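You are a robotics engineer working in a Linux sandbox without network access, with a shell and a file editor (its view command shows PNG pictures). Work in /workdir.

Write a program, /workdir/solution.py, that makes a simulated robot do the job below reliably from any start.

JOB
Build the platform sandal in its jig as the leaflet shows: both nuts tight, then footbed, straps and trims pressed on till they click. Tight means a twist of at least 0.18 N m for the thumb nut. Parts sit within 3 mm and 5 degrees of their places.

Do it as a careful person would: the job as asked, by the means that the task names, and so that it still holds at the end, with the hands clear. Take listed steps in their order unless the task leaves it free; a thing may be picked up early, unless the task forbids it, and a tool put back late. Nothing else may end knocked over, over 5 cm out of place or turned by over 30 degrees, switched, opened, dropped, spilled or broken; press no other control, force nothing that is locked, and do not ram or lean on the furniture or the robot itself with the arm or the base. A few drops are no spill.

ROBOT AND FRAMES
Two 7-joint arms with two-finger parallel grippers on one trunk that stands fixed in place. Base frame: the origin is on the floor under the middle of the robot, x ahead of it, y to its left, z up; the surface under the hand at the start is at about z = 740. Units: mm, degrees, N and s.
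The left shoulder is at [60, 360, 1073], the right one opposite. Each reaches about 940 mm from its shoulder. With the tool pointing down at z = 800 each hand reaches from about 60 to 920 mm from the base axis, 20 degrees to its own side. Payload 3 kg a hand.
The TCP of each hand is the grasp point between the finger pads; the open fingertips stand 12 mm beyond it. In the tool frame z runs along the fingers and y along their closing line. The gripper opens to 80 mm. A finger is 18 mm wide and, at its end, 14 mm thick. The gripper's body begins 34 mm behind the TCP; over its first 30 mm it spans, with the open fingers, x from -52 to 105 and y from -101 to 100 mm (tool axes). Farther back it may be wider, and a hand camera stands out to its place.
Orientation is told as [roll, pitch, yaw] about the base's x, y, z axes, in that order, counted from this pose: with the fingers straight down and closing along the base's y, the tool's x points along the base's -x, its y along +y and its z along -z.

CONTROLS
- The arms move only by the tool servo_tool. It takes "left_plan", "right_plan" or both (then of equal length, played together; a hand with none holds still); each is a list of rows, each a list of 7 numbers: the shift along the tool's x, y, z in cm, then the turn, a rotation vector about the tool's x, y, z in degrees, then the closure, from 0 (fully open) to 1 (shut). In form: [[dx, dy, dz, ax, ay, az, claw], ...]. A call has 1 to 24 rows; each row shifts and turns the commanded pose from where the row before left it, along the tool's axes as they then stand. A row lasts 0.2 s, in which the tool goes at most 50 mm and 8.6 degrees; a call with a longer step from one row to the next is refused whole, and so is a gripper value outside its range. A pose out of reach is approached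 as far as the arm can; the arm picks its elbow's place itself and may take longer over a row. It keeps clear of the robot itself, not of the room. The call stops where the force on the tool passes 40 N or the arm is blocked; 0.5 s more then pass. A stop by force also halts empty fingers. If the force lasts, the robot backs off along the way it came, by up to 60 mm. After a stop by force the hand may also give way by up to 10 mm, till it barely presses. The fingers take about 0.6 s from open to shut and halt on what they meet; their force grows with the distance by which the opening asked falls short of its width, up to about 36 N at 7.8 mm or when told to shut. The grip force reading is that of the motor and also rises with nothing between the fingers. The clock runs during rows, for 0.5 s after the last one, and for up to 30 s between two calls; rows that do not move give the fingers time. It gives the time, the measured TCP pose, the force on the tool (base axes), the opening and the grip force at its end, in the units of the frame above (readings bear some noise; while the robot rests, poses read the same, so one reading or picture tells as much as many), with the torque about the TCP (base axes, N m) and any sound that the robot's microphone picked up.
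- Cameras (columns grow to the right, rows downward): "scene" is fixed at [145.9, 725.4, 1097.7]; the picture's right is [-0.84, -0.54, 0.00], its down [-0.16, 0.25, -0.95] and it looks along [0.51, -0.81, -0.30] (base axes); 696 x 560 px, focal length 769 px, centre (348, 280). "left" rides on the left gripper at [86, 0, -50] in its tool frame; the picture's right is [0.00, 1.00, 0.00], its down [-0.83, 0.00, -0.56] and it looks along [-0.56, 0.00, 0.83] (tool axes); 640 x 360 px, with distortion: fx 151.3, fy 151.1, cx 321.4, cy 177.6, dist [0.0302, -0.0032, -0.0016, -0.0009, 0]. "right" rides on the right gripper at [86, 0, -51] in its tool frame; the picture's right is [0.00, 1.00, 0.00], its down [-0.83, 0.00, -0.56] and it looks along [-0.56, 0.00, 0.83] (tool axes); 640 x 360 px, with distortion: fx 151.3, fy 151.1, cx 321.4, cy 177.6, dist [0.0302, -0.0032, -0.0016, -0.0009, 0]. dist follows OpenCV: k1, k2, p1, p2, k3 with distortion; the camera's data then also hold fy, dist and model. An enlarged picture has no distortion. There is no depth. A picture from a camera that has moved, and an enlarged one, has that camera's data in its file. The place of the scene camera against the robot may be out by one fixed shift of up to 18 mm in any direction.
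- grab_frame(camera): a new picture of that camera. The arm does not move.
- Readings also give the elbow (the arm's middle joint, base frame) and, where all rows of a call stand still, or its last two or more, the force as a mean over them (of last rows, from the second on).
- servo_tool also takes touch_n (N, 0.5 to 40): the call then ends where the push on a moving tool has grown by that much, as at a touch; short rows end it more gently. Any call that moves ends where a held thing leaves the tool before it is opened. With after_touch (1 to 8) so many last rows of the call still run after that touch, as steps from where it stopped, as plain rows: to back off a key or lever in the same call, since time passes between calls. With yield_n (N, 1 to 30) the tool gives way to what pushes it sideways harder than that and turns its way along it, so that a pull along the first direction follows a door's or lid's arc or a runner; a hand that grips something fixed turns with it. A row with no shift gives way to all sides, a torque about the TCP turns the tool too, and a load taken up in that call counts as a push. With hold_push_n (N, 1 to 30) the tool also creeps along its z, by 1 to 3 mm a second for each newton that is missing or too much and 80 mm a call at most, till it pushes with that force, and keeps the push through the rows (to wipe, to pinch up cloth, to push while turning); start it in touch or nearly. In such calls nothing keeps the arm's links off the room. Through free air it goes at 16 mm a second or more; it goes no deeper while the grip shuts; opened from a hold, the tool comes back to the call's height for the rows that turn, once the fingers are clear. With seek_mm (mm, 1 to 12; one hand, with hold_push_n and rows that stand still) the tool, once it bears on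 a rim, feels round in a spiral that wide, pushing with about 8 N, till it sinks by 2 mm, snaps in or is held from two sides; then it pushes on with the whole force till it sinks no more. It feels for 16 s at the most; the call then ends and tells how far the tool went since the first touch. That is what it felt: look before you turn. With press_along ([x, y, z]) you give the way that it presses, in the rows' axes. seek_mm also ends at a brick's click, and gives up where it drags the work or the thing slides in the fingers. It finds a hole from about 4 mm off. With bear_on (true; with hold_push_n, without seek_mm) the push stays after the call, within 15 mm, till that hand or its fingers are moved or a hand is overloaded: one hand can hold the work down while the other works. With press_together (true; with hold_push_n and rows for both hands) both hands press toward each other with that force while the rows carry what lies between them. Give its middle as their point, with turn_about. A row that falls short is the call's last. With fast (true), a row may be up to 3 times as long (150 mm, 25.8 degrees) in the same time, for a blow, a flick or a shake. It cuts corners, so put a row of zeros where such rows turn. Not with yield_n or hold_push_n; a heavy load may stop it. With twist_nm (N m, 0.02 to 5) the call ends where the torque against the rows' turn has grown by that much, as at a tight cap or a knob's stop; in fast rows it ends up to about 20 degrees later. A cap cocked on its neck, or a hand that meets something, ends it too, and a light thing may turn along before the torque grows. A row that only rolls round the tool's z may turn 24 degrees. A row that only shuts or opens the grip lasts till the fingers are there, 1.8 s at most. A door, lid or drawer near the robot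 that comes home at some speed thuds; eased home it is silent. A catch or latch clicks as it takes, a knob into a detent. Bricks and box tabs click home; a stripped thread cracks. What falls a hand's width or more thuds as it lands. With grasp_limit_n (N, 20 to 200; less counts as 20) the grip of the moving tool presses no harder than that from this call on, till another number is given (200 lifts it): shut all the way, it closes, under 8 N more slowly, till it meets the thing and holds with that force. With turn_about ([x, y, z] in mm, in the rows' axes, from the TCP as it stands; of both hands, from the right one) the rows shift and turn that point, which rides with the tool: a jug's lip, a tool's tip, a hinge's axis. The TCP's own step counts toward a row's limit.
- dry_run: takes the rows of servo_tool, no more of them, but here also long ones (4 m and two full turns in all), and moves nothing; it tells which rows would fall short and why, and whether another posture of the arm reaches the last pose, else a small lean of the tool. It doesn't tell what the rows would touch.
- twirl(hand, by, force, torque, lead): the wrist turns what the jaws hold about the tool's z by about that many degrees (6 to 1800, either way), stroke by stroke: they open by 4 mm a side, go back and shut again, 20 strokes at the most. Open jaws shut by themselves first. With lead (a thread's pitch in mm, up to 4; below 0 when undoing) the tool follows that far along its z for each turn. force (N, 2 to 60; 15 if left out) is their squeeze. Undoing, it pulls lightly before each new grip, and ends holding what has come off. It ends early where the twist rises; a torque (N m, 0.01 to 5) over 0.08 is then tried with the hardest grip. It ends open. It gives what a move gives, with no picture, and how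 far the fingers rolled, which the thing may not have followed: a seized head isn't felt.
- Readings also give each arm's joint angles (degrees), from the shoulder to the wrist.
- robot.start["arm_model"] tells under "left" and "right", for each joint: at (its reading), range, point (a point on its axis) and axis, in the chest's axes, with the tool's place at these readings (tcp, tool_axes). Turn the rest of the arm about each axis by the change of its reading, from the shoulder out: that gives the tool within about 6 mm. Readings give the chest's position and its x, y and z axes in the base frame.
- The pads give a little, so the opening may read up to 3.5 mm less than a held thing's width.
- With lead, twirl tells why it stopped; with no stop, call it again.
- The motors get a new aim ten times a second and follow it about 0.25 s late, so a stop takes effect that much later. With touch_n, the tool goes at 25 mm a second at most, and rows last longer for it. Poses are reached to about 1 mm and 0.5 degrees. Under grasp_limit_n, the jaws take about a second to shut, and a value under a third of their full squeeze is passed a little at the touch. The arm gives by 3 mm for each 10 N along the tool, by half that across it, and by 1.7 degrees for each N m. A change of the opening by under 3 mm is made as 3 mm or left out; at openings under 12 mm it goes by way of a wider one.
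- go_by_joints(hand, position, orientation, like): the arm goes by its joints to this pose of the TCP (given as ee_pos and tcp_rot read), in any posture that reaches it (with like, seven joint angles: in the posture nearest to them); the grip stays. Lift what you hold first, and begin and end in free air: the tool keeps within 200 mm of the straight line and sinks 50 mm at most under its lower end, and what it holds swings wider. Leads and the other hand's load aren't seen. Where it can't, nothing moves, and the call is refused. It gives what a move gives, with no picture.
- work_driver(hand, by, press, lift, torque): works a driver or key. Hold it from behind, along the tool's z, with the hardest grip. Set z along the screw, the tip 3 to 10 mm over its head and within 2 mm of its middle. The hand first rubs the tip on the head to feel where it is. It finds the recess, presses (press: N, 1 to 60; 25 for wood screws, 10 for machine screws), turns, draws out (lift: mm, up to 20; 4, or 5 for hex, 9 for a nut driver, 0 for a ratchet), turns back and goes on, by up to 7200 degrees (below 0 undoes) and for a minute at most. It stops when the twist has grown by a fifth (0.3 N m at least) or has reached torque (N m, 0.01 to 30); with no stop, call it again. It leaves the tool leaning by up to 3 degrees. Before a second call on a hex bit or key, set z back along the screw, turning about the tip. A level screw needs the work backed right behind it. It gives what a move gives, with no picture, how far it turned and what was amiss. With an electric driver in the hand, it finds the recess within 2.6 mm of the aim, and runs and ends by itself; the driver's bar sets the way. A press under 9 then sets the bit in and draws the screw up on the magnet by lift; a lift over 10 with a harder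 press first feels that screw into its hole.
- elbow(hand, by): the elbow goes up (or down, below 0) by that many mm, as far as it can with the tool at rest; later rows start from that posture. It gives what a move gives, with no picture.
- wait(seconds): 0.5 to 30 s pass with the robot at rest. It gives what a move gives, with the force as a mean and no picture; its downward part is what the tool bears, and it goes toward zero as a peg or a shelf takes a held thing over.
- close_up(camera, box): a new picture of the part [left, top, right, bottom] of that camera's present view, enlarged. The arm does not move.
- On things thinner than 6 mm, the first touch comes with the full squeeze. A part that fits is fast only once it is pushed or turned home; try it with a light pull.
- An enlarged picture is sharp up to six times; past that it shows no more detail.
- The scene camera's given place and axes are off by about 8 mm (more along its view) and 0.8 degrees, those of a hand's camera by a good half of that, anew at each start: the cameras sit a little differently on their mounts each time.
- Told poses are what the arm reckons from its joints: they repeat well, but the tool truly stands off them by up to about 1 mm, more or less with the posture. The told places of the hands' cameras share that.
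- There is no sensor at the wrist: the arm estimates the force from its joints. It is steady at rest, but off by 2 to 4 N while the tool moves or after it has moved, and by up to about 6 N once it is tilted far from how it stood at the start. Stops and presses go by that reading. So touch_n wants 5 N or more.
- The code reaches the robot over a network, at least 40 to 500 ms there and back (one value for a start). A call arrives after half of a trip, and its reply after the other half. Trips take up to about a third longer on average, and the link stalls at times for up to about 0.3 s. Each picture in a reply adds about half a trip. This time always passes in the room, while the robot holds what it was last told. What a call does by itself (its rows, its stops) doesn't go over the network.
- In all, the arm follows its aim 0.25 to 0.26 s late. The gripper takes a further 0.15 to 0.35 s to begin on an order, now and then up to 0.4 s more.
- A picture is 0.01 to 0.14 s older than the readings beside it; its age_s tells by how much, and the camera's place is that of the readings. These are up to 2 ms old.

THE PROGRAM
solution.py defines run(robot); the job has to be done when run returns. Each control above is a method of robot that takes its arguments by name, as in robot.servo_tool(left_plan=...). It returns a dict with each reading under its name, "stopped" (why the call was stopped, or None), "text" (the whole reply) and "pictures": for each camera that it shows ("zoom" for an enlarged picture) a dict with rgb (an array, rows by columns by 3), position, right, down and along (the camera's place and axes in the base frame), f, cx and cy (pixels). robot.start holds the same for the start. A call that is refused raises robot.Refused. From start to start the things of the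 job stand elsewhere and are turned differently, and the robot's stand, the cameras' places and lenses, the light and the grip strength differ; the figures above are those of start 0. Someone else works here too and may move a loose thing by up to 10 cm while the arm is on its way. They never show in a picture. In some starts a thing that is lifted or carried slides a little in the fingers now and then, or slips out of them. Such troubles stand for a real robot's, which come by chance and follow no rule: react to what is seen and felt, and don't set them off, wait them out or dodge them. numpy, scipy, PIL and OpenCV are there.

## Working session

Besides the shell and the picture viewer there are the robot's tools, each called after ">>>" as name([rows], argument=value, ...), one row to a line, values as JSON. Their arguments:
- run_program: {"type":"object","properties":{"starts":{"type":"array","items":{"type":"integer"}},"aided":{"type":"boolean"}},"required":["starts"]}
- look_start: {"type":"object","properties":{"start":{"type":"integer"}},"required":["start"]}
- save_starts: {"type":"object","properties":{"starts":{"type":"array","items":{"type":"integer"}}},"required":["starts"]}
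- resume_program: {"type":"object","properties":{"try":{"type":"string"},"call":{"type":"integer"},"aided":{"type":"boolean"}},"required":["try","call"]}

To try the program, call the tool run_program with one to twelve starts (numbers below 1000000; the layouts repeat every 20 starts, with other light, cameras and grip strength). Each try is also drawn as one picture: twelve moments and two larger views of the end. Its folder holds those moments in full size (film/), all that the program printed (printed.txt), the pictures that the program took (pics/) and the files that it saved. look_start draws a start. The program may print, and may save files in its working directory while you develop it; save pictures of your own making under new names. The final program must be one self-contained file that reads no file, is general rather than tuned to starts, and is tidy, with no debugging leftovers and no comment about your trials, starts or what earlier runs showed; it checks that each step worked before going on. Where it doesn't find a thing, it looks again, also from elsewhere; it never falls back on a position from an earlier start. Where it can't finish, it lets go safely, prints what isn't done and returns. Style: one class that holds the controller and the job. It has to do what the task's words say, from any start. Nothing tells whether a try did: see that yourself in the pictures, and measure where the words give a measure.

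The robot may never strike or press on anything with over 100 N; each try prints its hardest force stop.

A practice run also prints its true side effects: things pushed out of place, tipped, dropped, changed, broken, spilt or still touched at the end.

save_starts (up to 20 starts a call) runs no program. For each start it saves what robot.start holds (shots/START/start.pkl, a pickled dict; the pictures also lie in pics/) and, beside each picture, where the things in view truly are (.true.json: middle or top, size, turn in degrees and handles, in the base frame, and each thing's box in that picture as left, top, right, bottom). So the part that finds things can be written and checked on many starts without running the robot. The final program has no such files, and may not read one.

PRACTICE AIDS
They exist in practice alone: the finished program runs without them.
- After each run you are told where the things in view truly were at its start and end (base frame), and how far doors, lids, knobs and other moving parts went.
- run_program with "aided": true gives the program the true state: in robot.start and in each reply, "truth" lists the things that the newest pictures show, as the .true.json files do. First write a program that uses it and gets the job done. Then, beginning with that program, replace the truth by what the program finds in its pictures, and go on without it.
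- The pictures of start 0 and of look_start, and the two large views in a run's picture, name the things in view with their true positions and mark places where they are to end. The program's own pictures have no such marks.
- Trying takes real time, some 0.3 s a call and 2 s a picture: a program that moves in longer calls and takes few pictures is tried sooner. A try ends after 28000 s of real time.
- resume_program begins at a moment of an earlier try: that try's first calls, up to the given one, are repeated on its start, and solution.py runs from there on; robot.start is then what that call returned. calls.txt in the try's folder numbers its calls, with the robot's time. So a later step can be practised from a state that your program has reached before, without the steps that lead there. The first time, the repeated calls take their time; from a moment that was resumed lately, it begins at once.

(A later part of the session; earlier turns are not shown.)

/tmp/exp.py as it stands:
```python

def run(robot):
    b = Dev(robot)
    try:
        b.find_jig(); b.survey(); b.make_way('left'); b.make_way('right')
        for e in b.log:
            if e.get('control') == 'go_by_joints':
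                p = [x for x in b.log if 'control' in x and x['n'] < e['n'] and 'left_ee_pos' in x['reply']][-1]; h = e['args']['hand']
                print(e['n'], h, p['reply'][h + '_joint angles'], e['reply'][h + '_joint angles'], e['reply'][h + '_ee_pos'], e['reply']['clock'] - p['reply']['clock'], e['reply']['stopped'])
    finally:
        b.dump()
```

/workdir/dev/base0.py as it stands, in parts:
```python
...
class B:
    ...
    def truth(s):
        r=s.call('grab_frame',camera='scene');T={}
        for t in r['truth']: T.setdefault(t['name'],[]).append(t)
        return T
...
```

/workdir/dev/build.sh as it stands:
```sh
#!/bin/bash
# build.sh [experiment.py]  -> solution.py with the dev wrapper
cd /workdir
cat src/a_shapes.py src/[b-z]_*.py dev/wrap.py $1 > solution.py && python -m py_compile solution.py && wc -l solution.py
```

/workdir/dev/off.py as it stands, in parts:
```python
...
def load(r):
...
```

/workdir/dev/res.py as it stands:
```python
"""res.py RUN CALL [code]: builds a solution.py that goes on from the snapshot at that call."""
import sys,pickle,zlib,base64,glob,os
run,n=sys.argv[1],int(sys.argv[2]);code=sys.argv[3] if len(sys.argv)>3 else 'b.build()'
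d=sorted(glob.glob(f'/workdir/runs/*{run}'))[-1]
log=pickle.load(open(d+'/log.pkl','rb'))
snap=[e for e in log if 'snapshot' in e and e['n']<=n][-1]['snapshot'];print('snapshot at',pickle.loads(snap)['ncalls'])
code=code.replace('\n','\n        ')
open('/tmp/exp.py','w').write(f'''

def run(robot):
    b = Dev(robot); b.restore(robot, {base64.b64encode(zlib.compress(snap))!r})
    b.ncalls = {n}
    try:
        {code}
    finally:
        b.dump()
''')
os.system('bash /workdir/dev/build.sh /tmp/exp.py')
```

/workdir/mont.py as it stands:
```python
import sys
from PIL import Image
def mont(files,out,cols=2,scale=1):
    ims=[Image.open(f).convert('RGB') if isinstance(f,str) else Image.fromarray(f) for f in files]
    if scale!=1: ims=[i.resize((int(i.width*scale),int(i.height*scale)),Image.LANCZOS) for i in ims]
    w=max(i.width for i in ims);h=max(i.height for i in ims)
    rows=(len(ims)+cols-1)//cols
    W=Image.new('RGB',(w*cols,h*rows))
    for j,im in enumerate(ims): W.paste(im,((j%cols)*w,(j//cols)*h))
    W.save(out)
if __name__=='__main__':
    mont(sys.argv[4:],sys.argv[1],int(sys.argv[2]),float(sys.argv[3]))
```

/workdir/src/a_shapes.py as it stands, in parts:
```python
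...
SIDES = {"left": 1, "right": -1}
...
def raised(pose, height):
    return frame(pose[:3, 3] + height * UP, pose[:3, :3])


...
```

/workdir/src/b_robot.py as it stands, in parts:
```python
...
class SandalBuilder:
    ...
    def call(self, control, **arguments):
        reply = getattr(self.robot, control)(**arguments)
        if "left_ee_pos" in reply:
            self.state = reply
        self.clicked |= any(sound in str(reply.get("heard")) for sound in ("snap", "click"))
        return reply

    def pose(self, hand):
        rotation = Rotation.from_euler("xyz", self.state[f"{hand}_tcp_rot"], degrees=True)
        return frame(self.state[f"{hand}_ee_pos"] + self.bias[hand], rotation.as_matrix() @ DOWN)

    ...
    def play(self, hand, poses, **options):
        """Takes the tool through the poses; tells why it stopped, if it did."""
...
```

```bash
cd /workdir/dev; cat > /tmp/a.py <<'E'
import glob,pickle,numpy as np
np.set_printoptions(precision=2,suppress=True,linewidth=200)
for d in sorted(glob.glob('/workdir/runs/02[1-6]*')):
    try: log=pickle.load(open(d+'/log.pkl','rb'))
    except Exception: continue
    step=None
    for e in log:
        if 'note' in e and e['note'].startswith('STEP'): step=e['note']
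        if 'control' in e and 'left_ft_force' in e['reply'] and e['control']=='servo_tool' and 'hold_push_n' not in e['args']:
            h='left' if 'left_plan' in e['args'] else 'right';r=e['reply']
            F=np.array(r[h+'_ft_force'])
            if np.linalg.norm(F)>9 and np.hypot(*F[:2])>4.5:
                p=np.array(r[h+'_ee_pos']);el=np.array(r[h+'_elbow'])
                print(d[-11:],e['n'],step[:18],h,e['args'].get('touch_n'),p.round(),F,np.array(r[h+'_ft_torque']),np.round(r[h+'_joint angles']).astype(int).tolist(),r[h+'_grip_width'])
E
python - < /tmp/a.py | cut -c1-200 | head -70
```

```text
021_start20 471 STEP 10 daisy AGAI right None [ 590. -142.  889.] [ 6.7 -3.4 29.9] [-0.11  0.22 -0.03] [-44, 42, 68, 125, -67, 46, 69] 34.7
021_start20 472 STEP 10 daisy AGAI right None [ 588. -141.  890.] [ 5.   1.  10.2] [-0.11  0.08  0.01] [-44, 42, 68, 125, -66, 46, 69] 34.7
021_start24 355 STEP 8 toe strap  right None [ 580. -189.  853.] [-2.1 -4.1  8.1] [ 0.   -0.02  0.06] [-16, 28, 38, 122, -42, 49, -39] 68.6
021_start24 460 STEP 9 instep stra left None [580. -97. 879.] [ 5.5 -1.  17. ] [-0.06  0.38  0.17] [90, 61, -67, 109, 119, 76, -120] 55.1
021_start25 407 STEP 10 daisy  right None [ 628. -242.  892.] [-4.3 -2.4  9.8] [ 0.5   0.22 -0.1 ] [11, 19, 1, 122, -2, 37, 15] 36.6
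021_start28 698 STEP 10 daisy  right None [676. -89. 893.] [ 6.   0.2 10.8] [-0.09  0.12 -0.06] [17, 33, 7, 100, -6, 47, 28] 36.6
021_start30 646 STEP 9 instep stra left None [581.   2. 883.] [-1.6  4.3  9.6] [-0.1   0.13 -0.12] [-114, -33, 140, 115, 81, 51, -120] 54.9
021_start31 370 STEP 9 instep stra left None [ 631. -148.  881.] [-5.4  5.2 12.7] [-0.3   0.4  -0.11] [48, 45, -14, 88, 81, 46, -112] 55.1
021_start35 455 STEP 9 instep stra left None [632. -49. 881.] [-5.6  2.6 12.2] [-0.07 -0.06 -0.15] [-22, 60, 59, 106, -13, 22, -67] 55.1
023_start20 606 STEP 9 instep stra left None [579. -47. 880.] [ 4.4 -2.3 10.6] [ 0.33  0.52 -0.17] [-26, 58, 61, 118, -18, 13, -60] 55.0
023_start20 637 STEP 10 daisy  right None [ 576. -139.  897.] [-8.7 -4.2 33.2] [-0.04  0.02 -0.09] [-18, 27, 42, 116, -17, 55, 34] 36.3
023_start22 462 STEP 7 footbed  right None [ 680. -100.  832.] [-6.1 -0.1  7.5] [ 0.01  0.07 -0.05] [4, 42, 22, 98, -20, 45, -54] 55.4
023_start22 521 STEP 8 toe strap  right None [ 680. -191.  870.] [-5.4  0.6 11.2] [-0.21 -0.08 -0.05] [-36, 45, 47, 109, 26, 39, -112] 67.2
023_start22 526 STEP 8 toe strap  right None [ 679. -188.  871.] [-5.2  0.3 13.1] [-0.24 -0.17  0.04] [-35, 45, 47, 110, 26, 38, -112] 67.2
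023_start22 538 STEP 8 toe strap  right None [ 680. -190.  871.] [-7.7 -1.  13.8] [-0.32  0.08  0.03] [-37, 46, 48, 109, 26, 40, -113] 67.3
023_start22 553 STEP 8 toe strap  right None [ 679. -188.  869.] [-4.4 -1.2 11.6] [-0.17 -0.04  0.04] [-37, 46, 48, 109, 25, 39, -113] 67.3
023_start22 555 STEP 8 toe strap  right None [ 679. -189.  870.] [-5.  -1.9  8.6] [-0.03 -0.17 -0.05] [-37, 46, 49, 110, 26, 38, -114] 67.3
023_start22 563 STEP 8 toe strap  right None [ 680. -191.  869.] [-8.5  0.7 14.9] [-0.25  0.17 -0.17] [-38, 47, 49, 109, 26, 40, -115] 67.3
023_start22 565 STEP 8 toe strap  right None [ 681. -191.  869.] [-4.4 -2.6  7.9] [-0.1  -0.1  -0.09] [-38, 47, 49, 109, 26, 38, -115] 67.5
023_start22 568 STEP 8 toe strap  right None [ 678. -190.  868.] [-4.1 -2.2  9.3] [-0.09 -0.52  0.05] [-39, 48, 50, 109, 26, 39, -115] 67.5
023_start22 573 STEP 8 toe strap  right None [ 678. -193.  868.] [-7.6  0.8 11.8] [-0.19 -0.01 -0.08] [-38, 48, 48, 108, 25, 41, -114] 67.3
023_start22 580 STEP 8 toe strap  right None [ 679. -191.  868.] [-8.1  0.1 14.1] [-0.39 -0.61 -0.37] [-38, 48, 49, 109, 25, 40, -114] 67.5
023_start22 582 STEP 8 toe strap  right None [ 679. -191.  868.] [-5.7 -2.1  6.7] [-0.22 -0.57 -0.36] [-38, 47, 49, 109, 25, 39, -113] 67.5
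023_start22 585 STEP 8 toe strap  right None [ 678. -191.  868.] [-5.4 -1.6 10.1] [-0.14 -0.66 -0.15] [-38, 48, 49, 109, 25, 40, -114] 67.5
023_start22 595 STEP 8 toe strap  right None [ 679. -190.  868.] [-4.9 -0.6 10.1] [-0.36 -0.56 -0.06] [-38, 47, 49, 110, 25, 38, -113] 67.5
023_start22 600 STEP 8 toe strap  right None [ 678. -191.  868.] [-6.8  0.3 11.8] [-0.32 -0.66  0.  ] [-38, 47, 49, 109, 25, 39, -113] 67.5
023_start22 610 STEP 8 toe strap  right None [ 679. -190.  868.] [-5.  -2.1 12.3] [-0.13 -0.54  0.03] [-37, 47, 49, 110, 24, 38, -112] 67.5
023_start22 622 STEP 8 toe strap  right None [ 680. -190.  868.] [-6.9 -0.9 12. ] [-0.15 -0.25 -0.13] [-37, 47, 48, 108, 23, 40, -111] 67.5
023_start22 627 STEP 8 toe strap  right None [ 678. -192.  868.] [-5.9 -1.3 12.2] [-0.36 -0.37  0.09] [-38, 47, 49, 109, 24, 40, -111] 67.5
023_start22 632 STEP 8 toe strap  right None [ 681. -192.  868.] [-7.9 -1.4 10.7] [-0.42 -0.62 -0.13] [-38, 48, 49, 108, 23, 40, -111] 67.5
023_start22 637 STEP 8 toe strap  right None [ 678. -189.  868.] [-7.6 -2.6 10.2] [-0.24 -0.65  0.  ] [-38, 48, 50, 109, 24, 40, -112] 67.5
023_start22 642 STEP 8 toe strap  right None [ 678. -192.  868.] [-6.2  0.5 13.1] [-0.36 -0.65 -0.13] [-38, 47, 49, 109, 23, 40, -111] 67.5
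023_start22 647 STEP 8 toe strap  right None [ 682. -191.  868.] [-5.1 -2.1  9.5] [ 0.01 -0.22 -0.05] [-37, 47, 49, 108, 23, 40, -110] 67.5
023_start22 652 STEP 8 toe strap  right None [ 678. -191.  868.] [-4.5 -1.1 10.4] [-0.08 -0.24 -0.12] [-38, 48, 50, 109, 24, 40, -112] 67.5
023_start22 657 STEP 8 toe strap  right None [ 681. -193.  868.] [-8.1  0.3 11.5] [-0.42 -0.55 -0.38] [-38, 48, 49, 108, 23, 40, -111] 67.5
023_start22 664 STEP 8 toe strap  right None [ 680. -191.  868.] [-7.5 -0.6 15.6] [-0.23 -0.28 -0.02] [-38, 48, 50, 108, 23, 40, -111] 67.5
023_start22 669 STEP 8 toe strap  right None [ 679. -192.  868.] [-6.8  0.  10.7] [-0.05 -0.44  0.03] [-38, 48, 50, 109, 23, 40, -111] 67.5
023_start22 674 STEP 8 toe strap  right None [ 680. -191.  868.] [-8.2 -1.  14. ] [ 0.   -0.43 -0.17] [-38, 48, 50, 108, 22, 40, -111] 67.5
023_start22 679 STEP 8 toe strap  right None [ 679. -191.  868.] [-6.4 -1.8 11.8] [ 0.01 -0.65 -0.12] [-39, 48, 50, 109, 22, 39, -111] 67.5
023_start22 684 STEP 8 toe strap  right None [ 679. -192.  868.] [-7.6 -0.2 13.6] [-0.04 -0.34 -0.03] [-38, 48, 50, 109, 22, 40, -111] 67.5
023_start22 689 STEP 8 toe strap  right None [ 681. -191.  868.] [-5.3 -3.  13. ] [ 0.04 -0.18 -0.06] [-38, 48, 50, 108, 22, 40, -110] 67.5
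023_start22 699 STEP 8 toe strap  right None [ 681. -191.  868.] [-6.4  0.5 12.3] [-0.26 -0.18 -0.02] [-37, 47, 49, 108, 21, 40, -109] 67.5
023_start22 706 STEP 8 toe strap  right None [ 680. -190.  868.] [-6.9 -2.  10. ] [-0.29 -0.61 -0.19] [-38, 48, 50, 109, 21, 39, -110] 67.5
023_start22 711 STEP 8 toe strap  right None [ 680. -192.  868.] [-5.   0.   8.7] [-0.15 -0.45  0.01] [-38, 48, 50, 109, 21, 40, -110] 67.5
023_start22 716 STEP 8 toe strap  right None [ 682. -190.  868.] [-6.8 -1.5 11.5] [-0.12 -0.35 -0.16] [-38, 48, 50, 108, 21, 40, -110] 67.5
023_start22 721 STEP 8 toe strap  right None [ 678. -190.  868.] [-6.2 -1.5 12.3] [-0.1  -0.32 -0.05] [-39, 48, 50, 109, 21, 40, -110] 67.5
023_start22 726 STEP 8 toe strap  right None [ 680. -193.  868.] [-5.4  0.2 11.1] [-0.31 -0.2  -0.03] [-39, 48, 50, 108, 21, 40, -110] 67.5
023_start22 731 STEP 8 toe strap  right None [ 680. -189.  868.] [-9.8 -3.5 12.4] [-0.06 -0.34 -0.1 ] [-39, 49, 50, 108, 21, 39, -110] 67.5
023_start22 733 STEP 8 toe strap  right None [ 680. -189.  868.] [-8.7 -3.3  6.6] [-0.16 -0.46 -0.11] [-39, 49, 50, 109, 21, 39, -110] 67.5
023_start22 741 STEP 8 toe strap  right None [ 682. -192.  868.] [-7.1 -1.4 12.6] [-0.09 -0.4   0.06] [-39, 49, 50, 108, 21, 40, -110] 67.5
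023_start22 827 STEP 8 toe strap A right None [ 680. -191.  854.] [-5.  -2.7 11.2] [-0.23 -0.17  0.14] [-28, 42, 39, 109, 33, 38, -114] 68.7
023_start27 328 STEP 3 yellow laye right 20 [ 582. -150.  809.] [-6.9 -0.2  5.9] [ 0.29 -0.2   0.09] [28, 28, -6, 124, 7, 29, -73] 55.4
023_start27 348 STEP 4 blue layer  left 20 [ 582. -150.  824.] [-5.1  3.6 15.5] [0.31 0.25 0.35] [20, 56, 33, 78, -34, 56, -30] 55.4
023_start27 522 STEP 9 instep stra left None [ 582. -147.  881.] [-4.3  4.8 10.4] [-0.19  0.13 -0.03] [-9, 60, 56, 103, -21, 16, -51] 55.1
023_start29 407 STEP 3 yellow laye left 6 [582. -99. 834.] [-3.9  2.7  9.1] [-0.1   0.34 -0.24] [35, 43, 8, 92, -7, 45, -44] 55.6
023_start38 474 STEP 9 instep stra left None [ 632. -149.  883.] [-4.7  7.5 12.5] [-0.57 -0.09  0.08] [18, 47, 26, 90, 37, 28, -91] 54.9
023_start39 529 STEP 10 daisy  right None [ 578. -190.  894.] [-2.6 -6.   7.6] [0.09 0.02 0.04] [-11, 16, 29, 130, -14, 35, 29] 36.8
024_start28 115 STEP 1 yellow laye left None [706.  82. 828.] [2.2 9.1 2.5] [ 0.14 -0.29 -0.45] [10, 46, 17, 89, -17, 47, -13] 55.4
024_start29 294 STEP 1 yellow laye right None [ 583. -110.  859.] [ 3.5 -8.5  4.5] [-0.05 -0.3  -0.42] [-2, 27, 28, 120, -20, 39, -50] 56.4
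024_start31 697 STEP 0 blue layer  right 6 [ 630. -158.  831.] [-9.5 -3.5 17.3] [-0.02  0.28 -0.01] [-7, 33, 27, 115, -26, 36, -53] 56.4
024_start31 715 STEP 0 blue layer  right 6 [ 631. -156.  829.] [-8.  -3.  16.7] [0.19 0.34 0.01] [-6, 34, 27, 113, -25, 39, -54] 56.4
025_start22 790 STEP 7 footbed  right None [ 681. -100.  833.] [-6.5 -2.5  9.6] [ 0.28 -0.16  0.09] [6, 41, 18, 98, -18, 44, -56] 55.4
025_start22 828 STEP 8 toe strap  right None [ 680. -194.  855.] [-5.7 -1.   8.9] [-0.14 -0.44 -0.06] [-47, 58, 58, 111, 6, 33, -99] 68.7
025_start25 468 STEP 7 footbed  right None [ 631. -151.  832.] [-5.4  0.8  8.1] [-0.06  0.1  -0.02] [-3, 33, 24, 114, -21, 37, -55] 55.5
025_start31 428 STEP 0 blue layer  right 14 [ 632. -158.  770.] [-5.4 -3.1  8.5] [ 0.02 -0.16  0.05] [14, 38, 5, 112, -6, 31, -67] 56.4
025_start33 314 STEP 3 yellow laye left 15 [581.   0. 818.] [-6.1  2.2  9.3] [-0.04 -0.37  0.25] [20, 36, 15, 108, -15, 38, -16] 0.0
025_start33 708 STEP 9 instep stra left None [580.   3. 880.] [-2.  -4.2  8.7] [ 0.15 -0.35  0.21] [-34, 55, 63, 123, -10, 14, -70] 55.1
025_start37 242 STEP 3 yellow laye right 10 [754.  28. 764.] [-5.5 -0.7  9.9] [0.02 0.11 0.02] [14, 66, 22, 68, -36, 37, -152] 38.1
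026_start41 95 STEP 0 blue layer  right 14 [580. -58. 772.] [-5.4  2.   7.7] [-0.25 -0.33  0.16] [55, 41, -24, 113, 30, 33, -79] 56.6
026_start41 455 STEP 10 daisy  right None [ 578. -141.  893.] [-4.8  0.6  8.1] [-0.3  -0.33 -0.02] [13, 17, 10, 125, -6, 38, 28] 36.9
```

```bash
cd /workdir/dev; cat > /tmp/a.py <<'E'
import glob,pickle,numpy as np,re
np.set_printoptions(precision=1,suppress=True,linewidth=200)
for d in sorted(glob.glob('/workdir/runs/02[1-6]*')):
    try: L=open(d+'/notes.txt').read().split('\n')
    except Exception: continue
    out={};step=None
    for l in L:
        m=re.search(r'STEP (\d+)',l)
        if m: step=int(m[1])
        if step is None or step>4: continue
        m=re.search(r'take (\w+) layer (\w)',l)
        if m: out.setdefault(step,'');out[step]+=' '+m[2].upper()
        m=re.search(r'hop \d+ .*\] ([-\d.]+) ',l)
        if m: out[step]=out.get(step,'')+'h'
        if 'passed its limit' in l: out[step]=out.get(step,'')+'!'
        if 'not sit' in l: out[step]=out.get(step,'')+'X'
    log=pickle.load(open(d+'/log.pkl','rb'))
    s=[pickle.loads(e['snapshot']) for e in log if 'snapshot' in e]
    s=[x for x in s if x['sandal'] is not None]
    print(d[-11:],s[0]['sandal'][:2,3].round() if s else '','|'.join(f'{out.get(k,""):10s}'[:30] for k in range(5)))
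E
python - < /tmp/a.py | cut -c1-200
```

```text
021_start20 [580. -80.]  R        | R        | L        | R        | L        
021_start21 [580. -81.]  R        | R        | L        |! L       | L        
021_start23 [580. -30.]  R        | R        | L        | L        | L        
021_start24 [ 580. -131.]  R        | R        | L        | L        | L        
021_start25 [ 630. -181.]  R        | R        | L        | R        | L        
021_start26 [ 579. -131.]  R        | R        | L        | L        | L        
021_start27 [ 581. -180.]  R        | R        | L        |!!        |          
021_start28 [680. -30.]  R        | R        | L        | L        | L        
021_start29 [591. 307.]           |          |          |          |          
021_start30 [580. -31.]  R        | R        | L        | R        | L        
021_start31 [ 630. -180.]  R        | R        | L        | R        | L        
021_start35 [630. -80.]  R L      | R        | R        | L        | L        
022_start29 [ 580. -131.]           |          |          |          |          
023_start20 [580. -80.]  Rh       | Rh       | L Lhh    | L L Lh   | Lh       
023_start22 [ 680. -130.]  R Rh     | Rh       | Lhhhhh   | Rh       | Lh!h!!! Lh
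023_start23 [580. -30.]  Rh       | Rh       | Lh       | Lh       | Lh       
023_start27 [ 581. -180.]  Rh       | Rhhh     | Lhh      | Rhhh     | Lhh      
023_start29 [ 580. -130.]  Rh       | Rh       | Lhhhhh   | Lh       | Lhhh     
023_start32 [580. -80.]  Rh       | Rh       | Lh       | Lh       | Lh       
023_start33 [580. -30.]  R Lh     | Rh       | Rh       | L Lh     | Lh       
023_start34 [580. -80.]  Rh       | Rh       | Lhhhhhhhhhh| Lhh      | Lh       
023_start36 [580. -30.]  Rh       | Rh       | Lhh      | Lh       | Lh       
023_start37 [680. -80.]  Rh       | Rh       | Lhh      | Lh       | Lh       
023_start38 [ 630. -181.]  Lh       | Rhhhhh   | Rhhh     | Rh       | Lh       
023_start39 [ 580. -131.]  Rh       | Rh       | Lh       | Lh       | Lh       
024_start22 [ 680. -130.]  Rh       | Rh       | Lhh      | Rh       | L Lh     
024_start25 [ 630. -181.]  Rh       | Rh       | Lh       | R        |          
024_start28 [680. -30.]  Rh       | L        |          |          |          
024_start29 [ 580. -130.]  Lh       | R Rhhhh Lhhhh Lhhhh Lhhhh Lhh|          |          |          
024_start31 [ 630. -180.]  R R!! R!! R!! Rh!!h!!h!h!!h!h|          |          |          |          
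024_start33 [580. -30.]  Lh       | Rh       | Rh       | R        |          
024_start34 [581. -80.]  Lh       | R        |          |          |          
024_start37 [680. -80.]  Rh       | Rh       | Lhh      | L        |          
025_start22 [ 680. -130.]  Rh       | Rh       | L Lh     | Lh       | L Lh     
025_start25 [ 630. -181.]  Rh       | Rhh      | Lhh      | R Rhhh   | Lh       
025_start28 [679. -30.]  Rh       | R Rhhh   | Lhhhhh   | Lh       | Lh       
025_start29 [ 580. -130.]  Rh       | R Rh     | R Rhh    | Lh       | Lh       
025_start31 [ 630. -180.]  R Lh Rh  | Rhh      | Lh       | Rh       | Lh       
025_start33 [580. -30.]  R Lh     | R Rh     | Rhh      | L        | Lh       
025_start34 [580. -80.]  Rh       | R        | LhX Lh   | Lh       |          
025_start37 [680. -80.]  Rh       | Rh       | Lhhhh    | L L Rhh  | Lh       
026_start40 [580. -80.]  Rh       | Rh       | Lhhhhh   | Lh       | Lh       
026_start41 [580. -80.]  Rh       | Rh       | Lh       | Rh       | Lh       
026_start44 [ 580. -130.]  Rh       | Rh       | Lh       | Rh       | Lhh      
026_start46 [ 580. -131.]  Rh       | Rh       | Lh       | Lh       | Lh       
026_start49 [ 580. -130.]  L!h      | Rhhh     | Rh       | Rh       |! Lh!!h!h!X Rh
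026_start50 [579. -30.]  Rh       | Rh       | Lh       | Lh       | LhX!!!!!X Lh!!h!h
026_start52 [580. -80.]  Rh       | Rh       | Lh       | Rh       | Lh       
026_start53 [580. -31.]  Rh       | Rh       | Lhh      | Rhh      | Lh!!h!!h!h!!h!hh!
026_start54 [580. -81.]  Rh       | Rhh      | Lh       | Rh       | L Lh!h!hh!h
026_start55 [629. -80.]  R Lh     | Rh       | Rhh      | Lh       | Lh       
026_start57 [680. -80.]  Rh       | Rh       | Lh       | Lh       | Lh       
026_start59 [ 580. -130.]  Rh       | Rh       | Lh       | Lh       | Lhh      
```

```bash
cd /workdir/dev; cat > /tmp/a.py <<'E'
from off import *
log,V=load('026_start53')
v=[v for v in V if v.n==260][0]
print(v.truth[:3] if isinstance(v.truth,list) else v.truth)
for v in V:
    if v.n in (238,260,266,272,278,284,290,295,303,306,318):
        print(v.n,v.tool[:3,3],[(t['name'][:14],t.get('middle') or t.get('top'),t.get('turn'),t.get('size')) for t in v.truth if 'blue' in t['name'] or 'outsole' in t['name'] or 'layer' in t['name']])
E
python - < /tmp/a.py | cut -c1-900; tail -40 ../runs/026_start53/printed.txt | cut -c1-200
```

```text
[{'name': 'platform layer', 'centre': [580.0, -29.0, 788.0], 'size': [224.0, 82.0, 12.0], 'yaw': -90.0, 'tilt': 0, 'foot_top_z': [782.0, 794.0]}, {'name': 'platform layer', 'centre': [580.0, -29.0, 800.0], 'size': [224.0, 82.0, 12.0], 'yaw': -89.0, 'tilt': 0, 'foot_top_z': [794.0, 806.0]}, {'name': 'platform layer', 'centre': [580.0, -30.0, 764.0], 'size': [224.0, 82.0, 12.0], 'yaw': -90.0, 'tilt': 0, 'foot_top_z': [758.0, 770.0]}]
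238 [573.6 -16.4 923.3] [('platform layer', None, None, [224.0, 82.0, 12.0]), ('platform layer', None, None, [224.0, 82.0, 12.0]), ('platform layer', None, None, [224.0, 82.0, 12.0]), ('platform layer', None, None, [224.0, 82.0, 12.0]), ('platform layer', None, None, [224.0, 82.0, 12.0]), ('sandal outsole', None, None, [224.0, 82.0, 78.0])]
260 [579.6   2.3 856.7] [('platform layer', None, None, [224.0, 82.0, 12.0]), ('platform layer', None, None, [224.0, 82.0, 12.0]), ('platform layer', None, None, [224.0, 82.0, 12.0]), ('platform layer', None, None, [224.0, 82.0, 12.0]), ('platform layer', None, None, [224.0, 82.0, 12.0]), ('sandal outsole', None, None, [224.0, 82.0, 78.0]), ('blue t-shirt', None, None, None)]
266 [579.3   1.5 855.9] [('platform layer', None, None, [224.0, 82.0, 12.0]), ('platform layer', None, None, [224.0, 82.0, 12.0]), ('platform layer', None, None, [224.0, 82.0, 12.0]), ('platform layer', None, None, [224.0, 82.0, 12.0]), ('platform layer', None, None, [224.0, 82.0, 12.0]), ('sandal outsole', None, None, [224.0, 82.0, 78.0]), ('blue t-shirt', None, None, None)]
272 [579.2   1.2 855.4] [('platform layer', None, None, [224.0, 82.0, 12.0]), ('platform layer', None, None, [224.0, 82.0, 12.0]), ('platform layer', None, None, [224.0, 82.0, 12.0]), ('platform layer', None, None, [224.0, 82.0, 12.0]), ('platform layer', None, None, [224.0, 82.0, 12.0]), ('sandal outsole', None, None, [224.0, 82.0, 78.0]), ('blue t-shirt', None, None, None)]
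278 [580.2   1.6 856.7] [('platform layer', None, None, [224.0, 82.0, 12.0]), ('platform layer', None, None, [224.0, 82.0, 12.0]), ('platform layer', None, None, [224.0, 82.0, 12.0]), ('platform layer', None, None, [224.0, 82.0, 12.0]), ('platform layer', None, None, [224.0, 82.0, 12.0]), ('sandal outsole', None, None, [224.0, 82.0, 78.0]), ('blue t-shirt', None, None, None)]
284 [579.7   0.3 856.5] [('platform layer', None, None, [224.0, 82.0, 12.0]), ('platform layer', None, None, [224.0, 82.0, 12.0]), ('platform layer', None, None, [224.0, 82.0, 12.0]), ('platform layer', None, None, [224.0, 82.0, 12.0]), ('platform layer', None, None, [224.0, 82.0, 12.0]), ('sandal outsole', None, None, [224.0, 82.0, 78.0]), ('blue t-shirt', None, None, None)]
290 [579.7   2.3 856.3] [('platform layer', None, None, [224.0, 82.0, 12.0]), ('platform layer', None, None, [224.0, 82.0, 12.0]), ('platform layer', None, None, [224.0, 82.0, 12.0]), ('platform layer', None, None, [224.0, 82.0, 12.0]), ('platform layer', None, None, [224.0, 82.0, 12.0]), ('sandal outsole', None, None, [224.0, 82.0, 78.0]), ('blue t-shirt', None, None, None)]
295 [579.6   1.3 856.9] [('platform layer', None, None, [224.0, 82.0, 12.0]), ('platform layer', None, None, [224.0, 82.0, 12.0]), ('platform layer', None, None, [224.0, 82.0, 12.0]), ('platform layer', None, None, [224.0, 82.0, 12.0]), ('platform layer', None, None, [224.0, 82.0, 12.0]), ('sandal outsole', None, None, [224.0, 82.0, 78.0]), ('blue t-shirt', None, None, None)]
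303 [580.  -42.8 937.9] [('platform layer', None, None, [224.0, 82.0, 12.0]), ('platform layer', None, None, [224.0, 82.0, 12.0]), ('platform layer', None, None, [224.0, 82.0, 12.0]), ('platform layer', None, None, [224.0, 82.0, 12.0]), ('platform layer', None, None, [224.0, 82.0, 12.0]), ('sandal outsole', None, None, [224.0, 82.0, 78.0]), ('blue t-shirt', None, None, None)]
306 [591.  -37.7 936.9] [('platform layer', None, None, [224.0, 82.0, 12.0]), ('platform layer', None, None, [224.0, 82.0, 12.0]), ('platform layer', None, None, [224.0, 82.0, 12.0]), ('platform layer', None, None, [224.0, 82.0, 12.0]), ('platform layer', None, None, [224.0, 82.0, 12.0]), ('sandal outsole', None, None, [224.0, 82.0, 78.0]), ('blue t-shirt', None, None, None)]
318 [580.1 -51.1 931.4] [('platform layer', None, None, [224.0, 82.0, 12.0]), ('platform layer', None, None, [224.0, 82.0, 12.0]), ('platform layer', None, None, [224.0, 82.0, 12.0]), ('platform layer', None, None, [224.0, 82.0, 12.0]), ('platform layer', None, None, [224.0, 82.0, 12.0]), ('sandal outsole', None, None, [224.0, 82.0, 78.0])]
Step 2: the yellow layer is not where it was.
Step 6: the nut would not go onto its seat.
The sandal is built.
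calls 776 clock 1463.8 real 2523 cpu 217
```

```bash
cd /workdir/dev; cat > /tmp/a.py <<'E'
from off import *
for run,ns in (('026_start53',(238,255,258,260,266,272,295,303,306,318)),('026_start50',(183,185,193,203,221,233))):
  log,V=load(run)
  for v in V:
    if v.n in ns:
        print(v.n,v.tool[:3,3],[(*[int(c) for c in t['centre']],int(t['yaw']),t['tilt']) for t in v.truth if 'outsole' in t['name'] or 'layer' in t['name']])
  for e in log:
    if e.get('control')=='servo_tool' and e['n'] in ((262,263,268,298) if run[-2:]=='53' else (187,188)): print(e['n'],np.array(e['args']['left_plan']).round(2).tolist())
E
python - < /tmp/a.py | cut -c1-400; cat ../runs/026_start50/calls.txt | sed -n 183,192p | cut -c1-400
```

```text
238 [573.6 -16.4 923.3] [(580, -29, 788, -90, 0), (580, -29, 800, -89, 0), (580, -30, 764, -90, 0), (581, -29, 776, -90, 0), (675, 387, 756, -171, 0), (580, -29, 789, -90, 0)]
258 [732.3 344.5 792.6] [(580, -29, 788, -90, 0), (580, -29, 800, -89, 0), (580, -30, 764, -90, 0), (581, -29, 776, -90, 0), (703, 340, 786, -171, 0)]
260 [579.6   2.3 856.7] [(580, -29, 788, -90, 0), (580, -29, 800, -89, 0), (580, -30, 764, -90, 0), (581, -29, 776, -90, 0), (580, -27, 849, -90, 0), (580, -29, 789, -90, 0)]
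266 [579.3   1.5 855.9] [(580, -30, 788, -90, 0), (580, -30, 800, -90, 0), (580, -30, 764, -90, 0), (581, -30, 776, -90, 0), (580, -28, 849, -90, 0), (580, -31, 789, -90, 0)]
272 [579.2   1.2 855.4] [(581, -30, 788, -90, 0), (581, -30, 800, -90, 0), (581, -30, 764, -90, 0), (581, -30, 776, -90, 0), (580, -28, 848, -90, 0), (580, -31, 789, -90, 0)]
295 [579.6   1.3 856.9] [(580, -30, 788, -89, 0), (580, -30, 800, -89, 0), (580, -30, 764, -89, 0), (580, -30, 776, -89, 0), (580, -28, 850, -90, 0), (580, -31, 789, -89, 0)]
303 [580.  -42.8 937.9] [(581, -30, 788, -90, 0), (582, -31, 800, -90, 0), (582, -30, 764, -90, 0), (582, -30, 776, -90, 0), (571, -27, 831, -91, 30), (581, -31, 789, -90, 0)]
306 [591.  -37.7 936.9] [(581, -30, 788, -90, 0), (582, -31, 800, -90, 0), (582, -30, 764, -90, 0), (582, -30, 776, -90, 0), (571, -27, 831, -91, 30), (581, -31, 789, -90, 0)]
318 [580.1 -51.1 931.4] [(581, -30, 788, -90, 0), (582, -31, 800, -90, 0), (582, -30, 764, -90, 0), (582, -30, 776, -90, 0), (571, -27, 831, -91, 30), (581, -31, 789, -90, 0)]
262 [[-0.0, -0.0, 0.32, -0.0, -0.0, 0.0, 1.0], [-0.0, -0.0, 0.32, -0.0, -0.0, 0.0, 1.0], [-0.0, -0.0, 0.32, -0.0, -0.0, 0.0, 1.0], [-0.0, -0.0, 0.32, -0.0, -0.0, 0.0, 1.0], [-0.0, -0.0, 0.32, -0.0, -0.0, 0.0, 1.0]]
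263 [[-0.0, -0.0, 0.24, 0.0, -0.0, -0.0, 1.0], [-0.0, -0.0, 0.24, -0.0, 0.0, -0.0, 1.0], [-0.0, -0.0, 0.24, -0.0, 0.0, -0.0, 1.0], [-0.0, -0.0, 0.24, -0.0, 0.0, 0.0, 1.0], [-0.0, -0.0, 0.24, -0.0, 0.0, -0.0, 1.0]]
268 [[0.0, -0.0, 0.32, -0.01, 0.0, 0.0, 1.0], [0.0, -0.0, 0.32, -0.01, 0.0, 0.0, 1.0], [0.0, -0.0, 0.32, -0.01, 0.0, 0.0, 1.0], [0.0, -0.0, 0.32, -0.01, 0.0, 0.0, 1.0], [0.0, -0.0, 0.32, -0.01, 0.0, 0.0, 1.0]]
298 [[-0.0, -0.0, 0.24, 0.0, 0.0, 0.0, 1.0], [-0.0, -0.0, 0.24, -0.0, 0.0, -0.0, 1.0], [-0.0, -0.0, 0.24, 0.0, 0.0, 0.0, 1.0], [-0.0, -0.0, 0.24, -0.0, 0.0, -0.0, 1.0], [-0.0, -0.0, 0.24, 0.0, 0.0, 0.0, 1.0]]
183 [625.1 369.9 794. ] [(581, -30, 788, -90, 0), (580, -30, 776, -90, 0), (581, -30, 764, -90, 0), (581, -29, 800, -90, 0), (655, 371, 786, 0, 0)]
185 [582.1   1.8 855.5] [(581, -30, 788, -90, 0), (580, -30, 776, -90, 0), (581, -30, 764, -90, 0), (581, -29, 800, -90, 0), (582, -28, 847, -89, 0), (580, -30, 789, -90, 0)]
193 [583.3 -43.9 939.7] [(581, -30, 788, -90, 0), (580, -30, 776, -90, 0), (580, -30, 764, -90, 0), (580, -30, 800, -90, 0), (580, -27, 834, -90, 0), (580, -30, 789, -90, 0)]
203 [594.  -37.2 940.4] [(581, -30, 788, -90, 0), (580, -30, 776, -90, 0), (580, -30, 764, -90, 0), (580, -30, 800, -90, 0), (580, -27, 834, -90, 0), (580, -30, 789, -90, 0)]
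221 [594.9 -26.9 939.4] [(580, -30, 788, -90, 0), (580, -30, 776, -90, 0), (580, -30, 764, -90, 0), (580, -30, 800, -90, 0), (582, -27, 834, -92, 0), (580, -31, 789, -90, 0)]
233 [574.3 -12.5 940.1] [(579, -30, 788, -91, 0), (580, -30, 776, -91, 0), (580, -30, 764, -91, 0), (579, -30, 800, -91, 0), (652, -20, 770, -83, 23), (580, -31, 789, -90, 0)]
187 [[0.0, 0.0, 0.39, 0.01, -0.0, -0.01, 1.0], [0.0, 0.0, 0.39, 0.01, -0.0, -0.01, 1.0], [0.0, 0.0, 0.39, 0.01, -0.0, -0.01, 1.0], [0.0, 0.0, 0.39, 0.01, -0.0, -0.01, 1.0]]
188 [[-0.0, -0.0, 0.24, 0.0, 0.0, 0.0, 1.0], [-0.0, -0.0, 0.24, 0.0, 0.0, 0.0, 1.0], [-0.0, -0.0, 0.24, 0.0, 0.0, 0.0, 1.0], [-0.0, -0.0, 0.24, 0.0, 0.0, 0.0, 1.0], [-0.0, -0.0, 0.24, 0.0, 0.0, 0.0, 1.0]]
183 297.6 s close_up
184 301.5 s servo_tool
185 301.7 s close_up
186 303.3 s servo_tool
187 304.9 s servo_tool
188 306.6 s servo_tool
189 307.8 s servo_tool
190 310.1 s servo_tool
191 310.2 s dry_run
192 311.3 s servo_tool
```

```bash
cd /workdir/dev; cat > /tmp/code.txt <<'E'
h='left'; b.aim[h]=b.pose(h); b.claw[h]=1.0
b.bias={k:np.zeros(3) for k in SIDES}; b.aim[h]=b.pose(h)
for i in range(14):
    st=b.play(h,[raised(b.aim[h],-2)]*1)
    r=b.call('close_up',camera=h,box=[160,60,480,240])
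    print(i,b.pose(h)[:3,3],round(b.aim[h][2,3],1),b.state['left_ft_force'],b.state['left_ft_torque'],[(*t['centre'],t['tilt']) for t in b.truth if ('layer' in t['name'] and t['centre'][2]>795) or 'outsole' in t['name']],(st or '')[:60])
b.play(h,[raised(b.aim[h],k) for k in (10,20,30)])
r=b.call('close_up',camera=h,box=[160,60,480,240])
print(b.pose(h)[:3,3],[(*t['centre'],t['tilt']) for t in b.truth if ('layer' in t['name'] and t['centre'][2]>795) or 'outsole' in t['name']])
E
python res.py 026_start53 261 "$(cat /tmp/code.txt)"
```

```text
1614 solution.py
snapshot at 238
```

>>> resume_program(try="026_start53", call=261, aided=true)

```text
start 53: the program ran to its end; ended at 468 s after 30 calls; force stops 5, the hardest at 40 N; side effects: sandal layer5 is still touched; picture: runs/027_start53/film.png
truly, at the start (base frame, mm): platform layer middle [655.0, 260.0, 756.0], turned 0.0 degrees; platform layer middle [655.0, -210.0, 756.0], turned 0.0 degrees; platform layer middle [655.0, -320.0, 756.0], turned 0.0 degrees; platform layer middle [655.0, 150.0, 756.0], turned 0.0 degrees; platform layer middle [675.0, 387.0, 756.0], turned -171.0 degrees; thumb nut middle [661.0, 69.0, 755.0], turned -66.0 degrees; thumb nut middle [676.0, -139.0, 755.0], turned 109.0 degrees; sandal footbed middle [615.0, -423.0, 758.0], turned 179.0 degrees; toe strap middle [791.0, 23.0, 763.0], turned 6.0 degrees; instep strap middle [755.0, -117.0, 763.0], turned 23.0 degrees; daisy trim middle [690.0, -2.0, 758.0], turned 90.0 degrees; strap button middle [660.0, -68.0, 757.0], turned -179.0 degrees; sandal outsole middle [580.0, -30.0, 789.0], turned -90.0 degrees; sandal project board middle [655.0, -30.0, 748.0], turned -90.0 degrees; sandal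 leaflet middle [929.0, -35.0, 873.0], turned -91.0 degrees; napkin middle [641.0, 561.0, 756.0], its own corners [[777.0, 559.0, 741.0], [677.0, 519.0, 742.0], [551.0, 622.0, 741.0], [657.0, 683.0, 741.0]], 31% lying open
truly, at the end (base frame, mm): platform layer middle [580.0, -30.0, 787.0], turned -89.0 degrees; platform layer middle [581.0, -30.0, 799.0], turned -89.0 degrees; platform layer middle [580.0, -30.0, 763.0], turned -89.0 degrees; platform layer middle [581.0, -30.0, 775.0], turned -89.0 degrees; platform layer middle [577.0, -26.0, 825.0], turned -90.0 degrees; thumb nut middle [655.0, 185.0, 755.0], turned -61.0 degrees; thumb nut middle [676.0, -139.0, 755.0], turned 109.0 degrees; sandal footbed middle [615.0, -423.0, 758.0], turned 179.0 degrees; toe strap middle [791.0, 23.0, 763.0], turned 10.0 degrees; instep strap middle [755.0, -117.0, 763.0], turned 119.0 degrees; daisy trim middle [690.0, -2.0, 758.0], turned 90.0 degrees; strap button middle [560.0, 188.0, 757.0], turned -119.0 degrees; sandal outsole middle [580.0, -31.0, 784.0], turned -89.0 degrees; sandal project board middle [655.0, -30.0, 748.0], turned -90.0 degrees; blue t-shirt middle [679.0, -645.0, 776.0], its own corners (two of the hem, then the upper outer ends) [[675.0, -566.0, 745.0], [683.0, -638.0, 745.0], [581.0, -694.0, 745.0], [756.0, -590.0, 745.0]], the middle of its top edge [656.0, -729.0, 749.0], 20% lying open; sandal leaflet middle [929.0, -35.0, 873.0], turned -91.0 degrees
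0 [579.8   2.3 843.1] 843.1 [0.7, -0.5, 1.0] [0.06, 0.05, 0.19] [(580.0, -29.0, 800.0, 0), (580.0, -27.0, 836.0, 0), (580.0, -29.0, 789.0, 0)] 
1 [580.2   2.3 841.5] 841.1 [0.4, -0.4, 0.6] [0.08, 0.02, 0.17] [(580.0, -29.0, 800.0, 0), (580.0, -27.0, 835.0, 0), (580.0, -29.0, 789.0, 0)] 
2 [580.1   2.4 839.1] 839.1 [0.1, 0.0, 1.3] [0.04, 0.0, 0.19] [(580.0, -29.0, 800.0, 0), (580.0, -27.0, 832.0, 0), (580.0, -29.0, 788.0, 0)] 
3 [579.8   2.4 837.8] 837.1 [0.1, 0.1, 0.7] [0.12, 0.06, 0.18] [(580.0, -29.0, 800.0, 0), (580.0, -27.0, 831.0, 0), (580.0, -29.0, 787.0, 0)] 
4 [579.6   2.6 835.8] 835.1 [-3.8, 2.4, 8.2] [0.02, 0.16, 0.08] [(580.0, -29.0, 799.0, 0), (580.0, -27.0, 828.0, 0), (580.0, -29.0, 786.0, 0)] 
5 [579.8   2.1 833.6] 833.1 [1.1, 0.1, 0.7] [0.06, 0.19, 0.15] [(580.0, -29.0, 799.0, 0), (580.0, -27.0, 827.0, 0), (580.0, -29.0, 785.0, 0)] 
6 [579.7   2.  831.9] 831.1 [0.1, 0.6, 0.0] [-0.06, -0.03, 0.14] [(580.0, -29.0, 799.0, 0), (580.0, -27.0, 826.0, 0), (580.0, -29.0, 785.0, 0)] 
7 [579.5   1.5 829.3] 829.1 [0.6, 0.1, -0.1] [0.05, -0.01, 0.13] [(580.0, -30.0, 799.0, 0), (580.0, -28.0, 822.0, 0), (580.0, -31.0, 783.0, 0)] 
8 [580.5   1.9 829.1] 827.1 [1.0, 0.5, 1.7] [-0.05, -0.03, 0.06] [(581.0, -30.0, 799.0, 0), (580.0, -27.0, 822.0, 0), (580.0, -31.0, 782.0, 0)] 
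9 [579.1   2.7 828. ] 828.0 [0.6, -1.0, 0.1] [0.09, -0.07, 0.04] [(581.0, -30.0, 798.0, 0), (579.0, -26.0, 822.0, 0), (580.0, -31.0, 782.0, 0)] stopped in row 1 (left hand): the force on the tool passed i
10 [579.5   2.1 827.7] 826.0 [-1.6, 1.8, 4.4] [-0.17, -0.02, 0.19] [(580.0, -31.0, 798.0, 0), (579.0, -26.0, 820.0, 0), (580.0, -31.0, 782.0, 0)] 
11 [578.9   2.4 826.9] 826.9 [0.7, -0.8, 0.4] [0.18, 0.07, 0.0] [(580.0, -30.0, 798.0, 0), (579.0, -26.0, 822.0, 0), (580.0, -31.0, 782.0, 0)] stopped in row 1 (left hand): the force on the tool passed i
12 [578.4   2.9 828.3] 828.3 [0.3, -0.1, 2.0] [0.08, 0.06, -0.03] [(580.0, -30.0, 798.0, 0), (578.0, -26.0, 821.0, 0), (580.0, -31.0, 782.0, 0)] stopped in row 1 (left hand): the force on the tool passed i
13 [576.8   3.9 826.5] 826.5 [0.1, -0.3, -1.5] [0.05, -0.03, 0.04] [(580.0, -30.0, 799.0, 0), (577.0, -25.0, 821.0, 0), (580.0, -31.0, 782.0, 0)] stopped in row 1 (left hand): the force on the tool passed i
[576.3   4.6 828. ] [(581.0, -30.0, 799.0, 0), (577.0, -25.0, 822.0, 1), (580.0, -31.0, 783.0, 0)]
calls 291 clock 467.1 real 104 cpu 1
```

```bash
cd /workdir/dev; cat > /tmp/a.py <<'E'
from off import *
import re
rows=[]
for d in sorted(glob.glob('/workdir/runs/02[3-6]*')):
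    log=pickle.load(open(d+'/log.pkl','rb'))
    step=None;snap=None;last=None;prevhand=None;hand=None
    for i,e in enumerate(log):
        if 'snapshot' in e: snap=e['snapshot']
        if 'note' in e and e['note'].startswith('STEP'):
            s=int(e['note'].split()[1])
            if s!=step: prevhand=hand
            step=s
        if 'view' in e and e['tag'].endswith('check_load/check_load') and 'lower' in e['tag']: last=(i,e)
        if 'note' in e and e['note'].strip().startswith('hop 0') and step<5 and last and last[1]['truth']:
            j,v=last;T=v['truth'];hand=v['view']['hand']
            o=[t for t in T if 'outsole' in t['name']];L=[t for t in T if 'layer' in t['name'] and t['centre'][2]>835]
            top=[t for t in T if 'layer' in t['name'] and abs(t['centre'][2]-(752+12*step))<3 and o and abs(t['centre'][0]-o[0]['centre'][0])<5 and abs(t['centre'][1]-o[0]['centre'][1])<5]
            if not o or not L: continue
            S=pickle.loads(snap)
            if S['sandal'] is None: continue
            f=[x for x in log[j:j+12] if 'fit' in x][0]
            h=float(re.search(r'\] ([-\d.]+) ',e['note'][e['note'].rindex('['):])[1])
            hit=h<70-12*step-4.5
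            rows.append((hand=='left',prevhand==hand,step,hit,*(S['sandal'][:2,3]-o[0]['centre'][:2]),*(f['pose'][:2,3]-L[0]['centre'][:2]),*(np.array(top[0]['centre'][:2])-o[0]['centre'][:2] if top else (0,0)),*(S['board'][:2,3]-o[0]['centre'][:2])))
R=np.array(rows,float);np.set_printoptions(precision=2)
for name,m in (('left same',(R[:,0]==1)&(R[:,1]==1)),('left new',(R[:,0]==1)&(R[:,1]==0)),('right same',(R[:,0]==0)&(R[:,1]==1)),('right new',(R[:,0]==0)&(R[:,1]==0))):
    r=R[m];e=r[:,4:6]-r[:,6:8];e2=r[:,10:12]-r[:,6:8]
    print(name,len(r),'hit',r[:,3].mean().round(2),'sandal err',r[:,4:6].mean(0),r[:,4:6].std(0),'load err',r[:,6:8].mean(0),r[:,6:8].std(0),'rel',e.mean(0),e.std(0),'top-out',r[:,8:10].mean(0),r[:,8:10].std(0),'board rel',e2.mean(0),e2.std(0))
e=np.linalg.norm(R[:,4:6]-R[:,6:8],axis=1)
for a,b in ((0,.7),(.7,1.2),(1.2,1.7),(1.7,2.2),(2.2,9)): m=(e>=a)&(e<b);print(a,b,m.sum(),R[m,3].mean())
E
python - < /tmp/a.py | cut -c1-400
```

```text
left same 39 hit 0.85 sandal err [-2.91 -4.9 ] [ 9.09 14.77] load err [-0.09 -0.42] [0.52 0.47] rel [-2.82 -4.48] [ 9.23 14.74] top-out [ 0.28 -0.05] [0.64 0.45] board rel [-3.16 -4.84] [ 9.42 15.01]
left new 57 hit 0.82 sandal err [ 0.23 -0.16] [0.59 0.73] load err [-0.04 -0.53] [0.62 0.62] rel [0.27 0.37] [0.86 0.91] top-out [ 0.25 -0.04] [0.57 0.59] board rel [-0.07  0.21] [0.72 0.62]
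right same 39 hit 0.85 sandal err [ 0.16 -0.2 ] [0.63 0.64] load err [0.09 0.12] [0.61 0.76] rel [ 0.07 -0.32] [0.71 0.85] top-out [ 0.08 -0.23] [0.53 0.66] board rel [-0.23 -0.41] [0.66 0.76]
right new 51 hit 0.9 sandal err [-0.46 -1.42] [3.72 6.32] load err [0.02 0.17] [0.61 0.88] rel [-0.48 -1.59] [3.77 6.42] top-out [-0.04  0.  ] [0.34 0.4 ] board rel [-0.58 -1.77] [3.88 6.53]
0 0.7 56 0.9285714285714286
0.7 1.2 57 0.9473684210526315
1.2 1.7 41 0.8292682926829268
1.7 2.2 14 0.7142857142857143
2.2 9 11 0.6363636363636364
```

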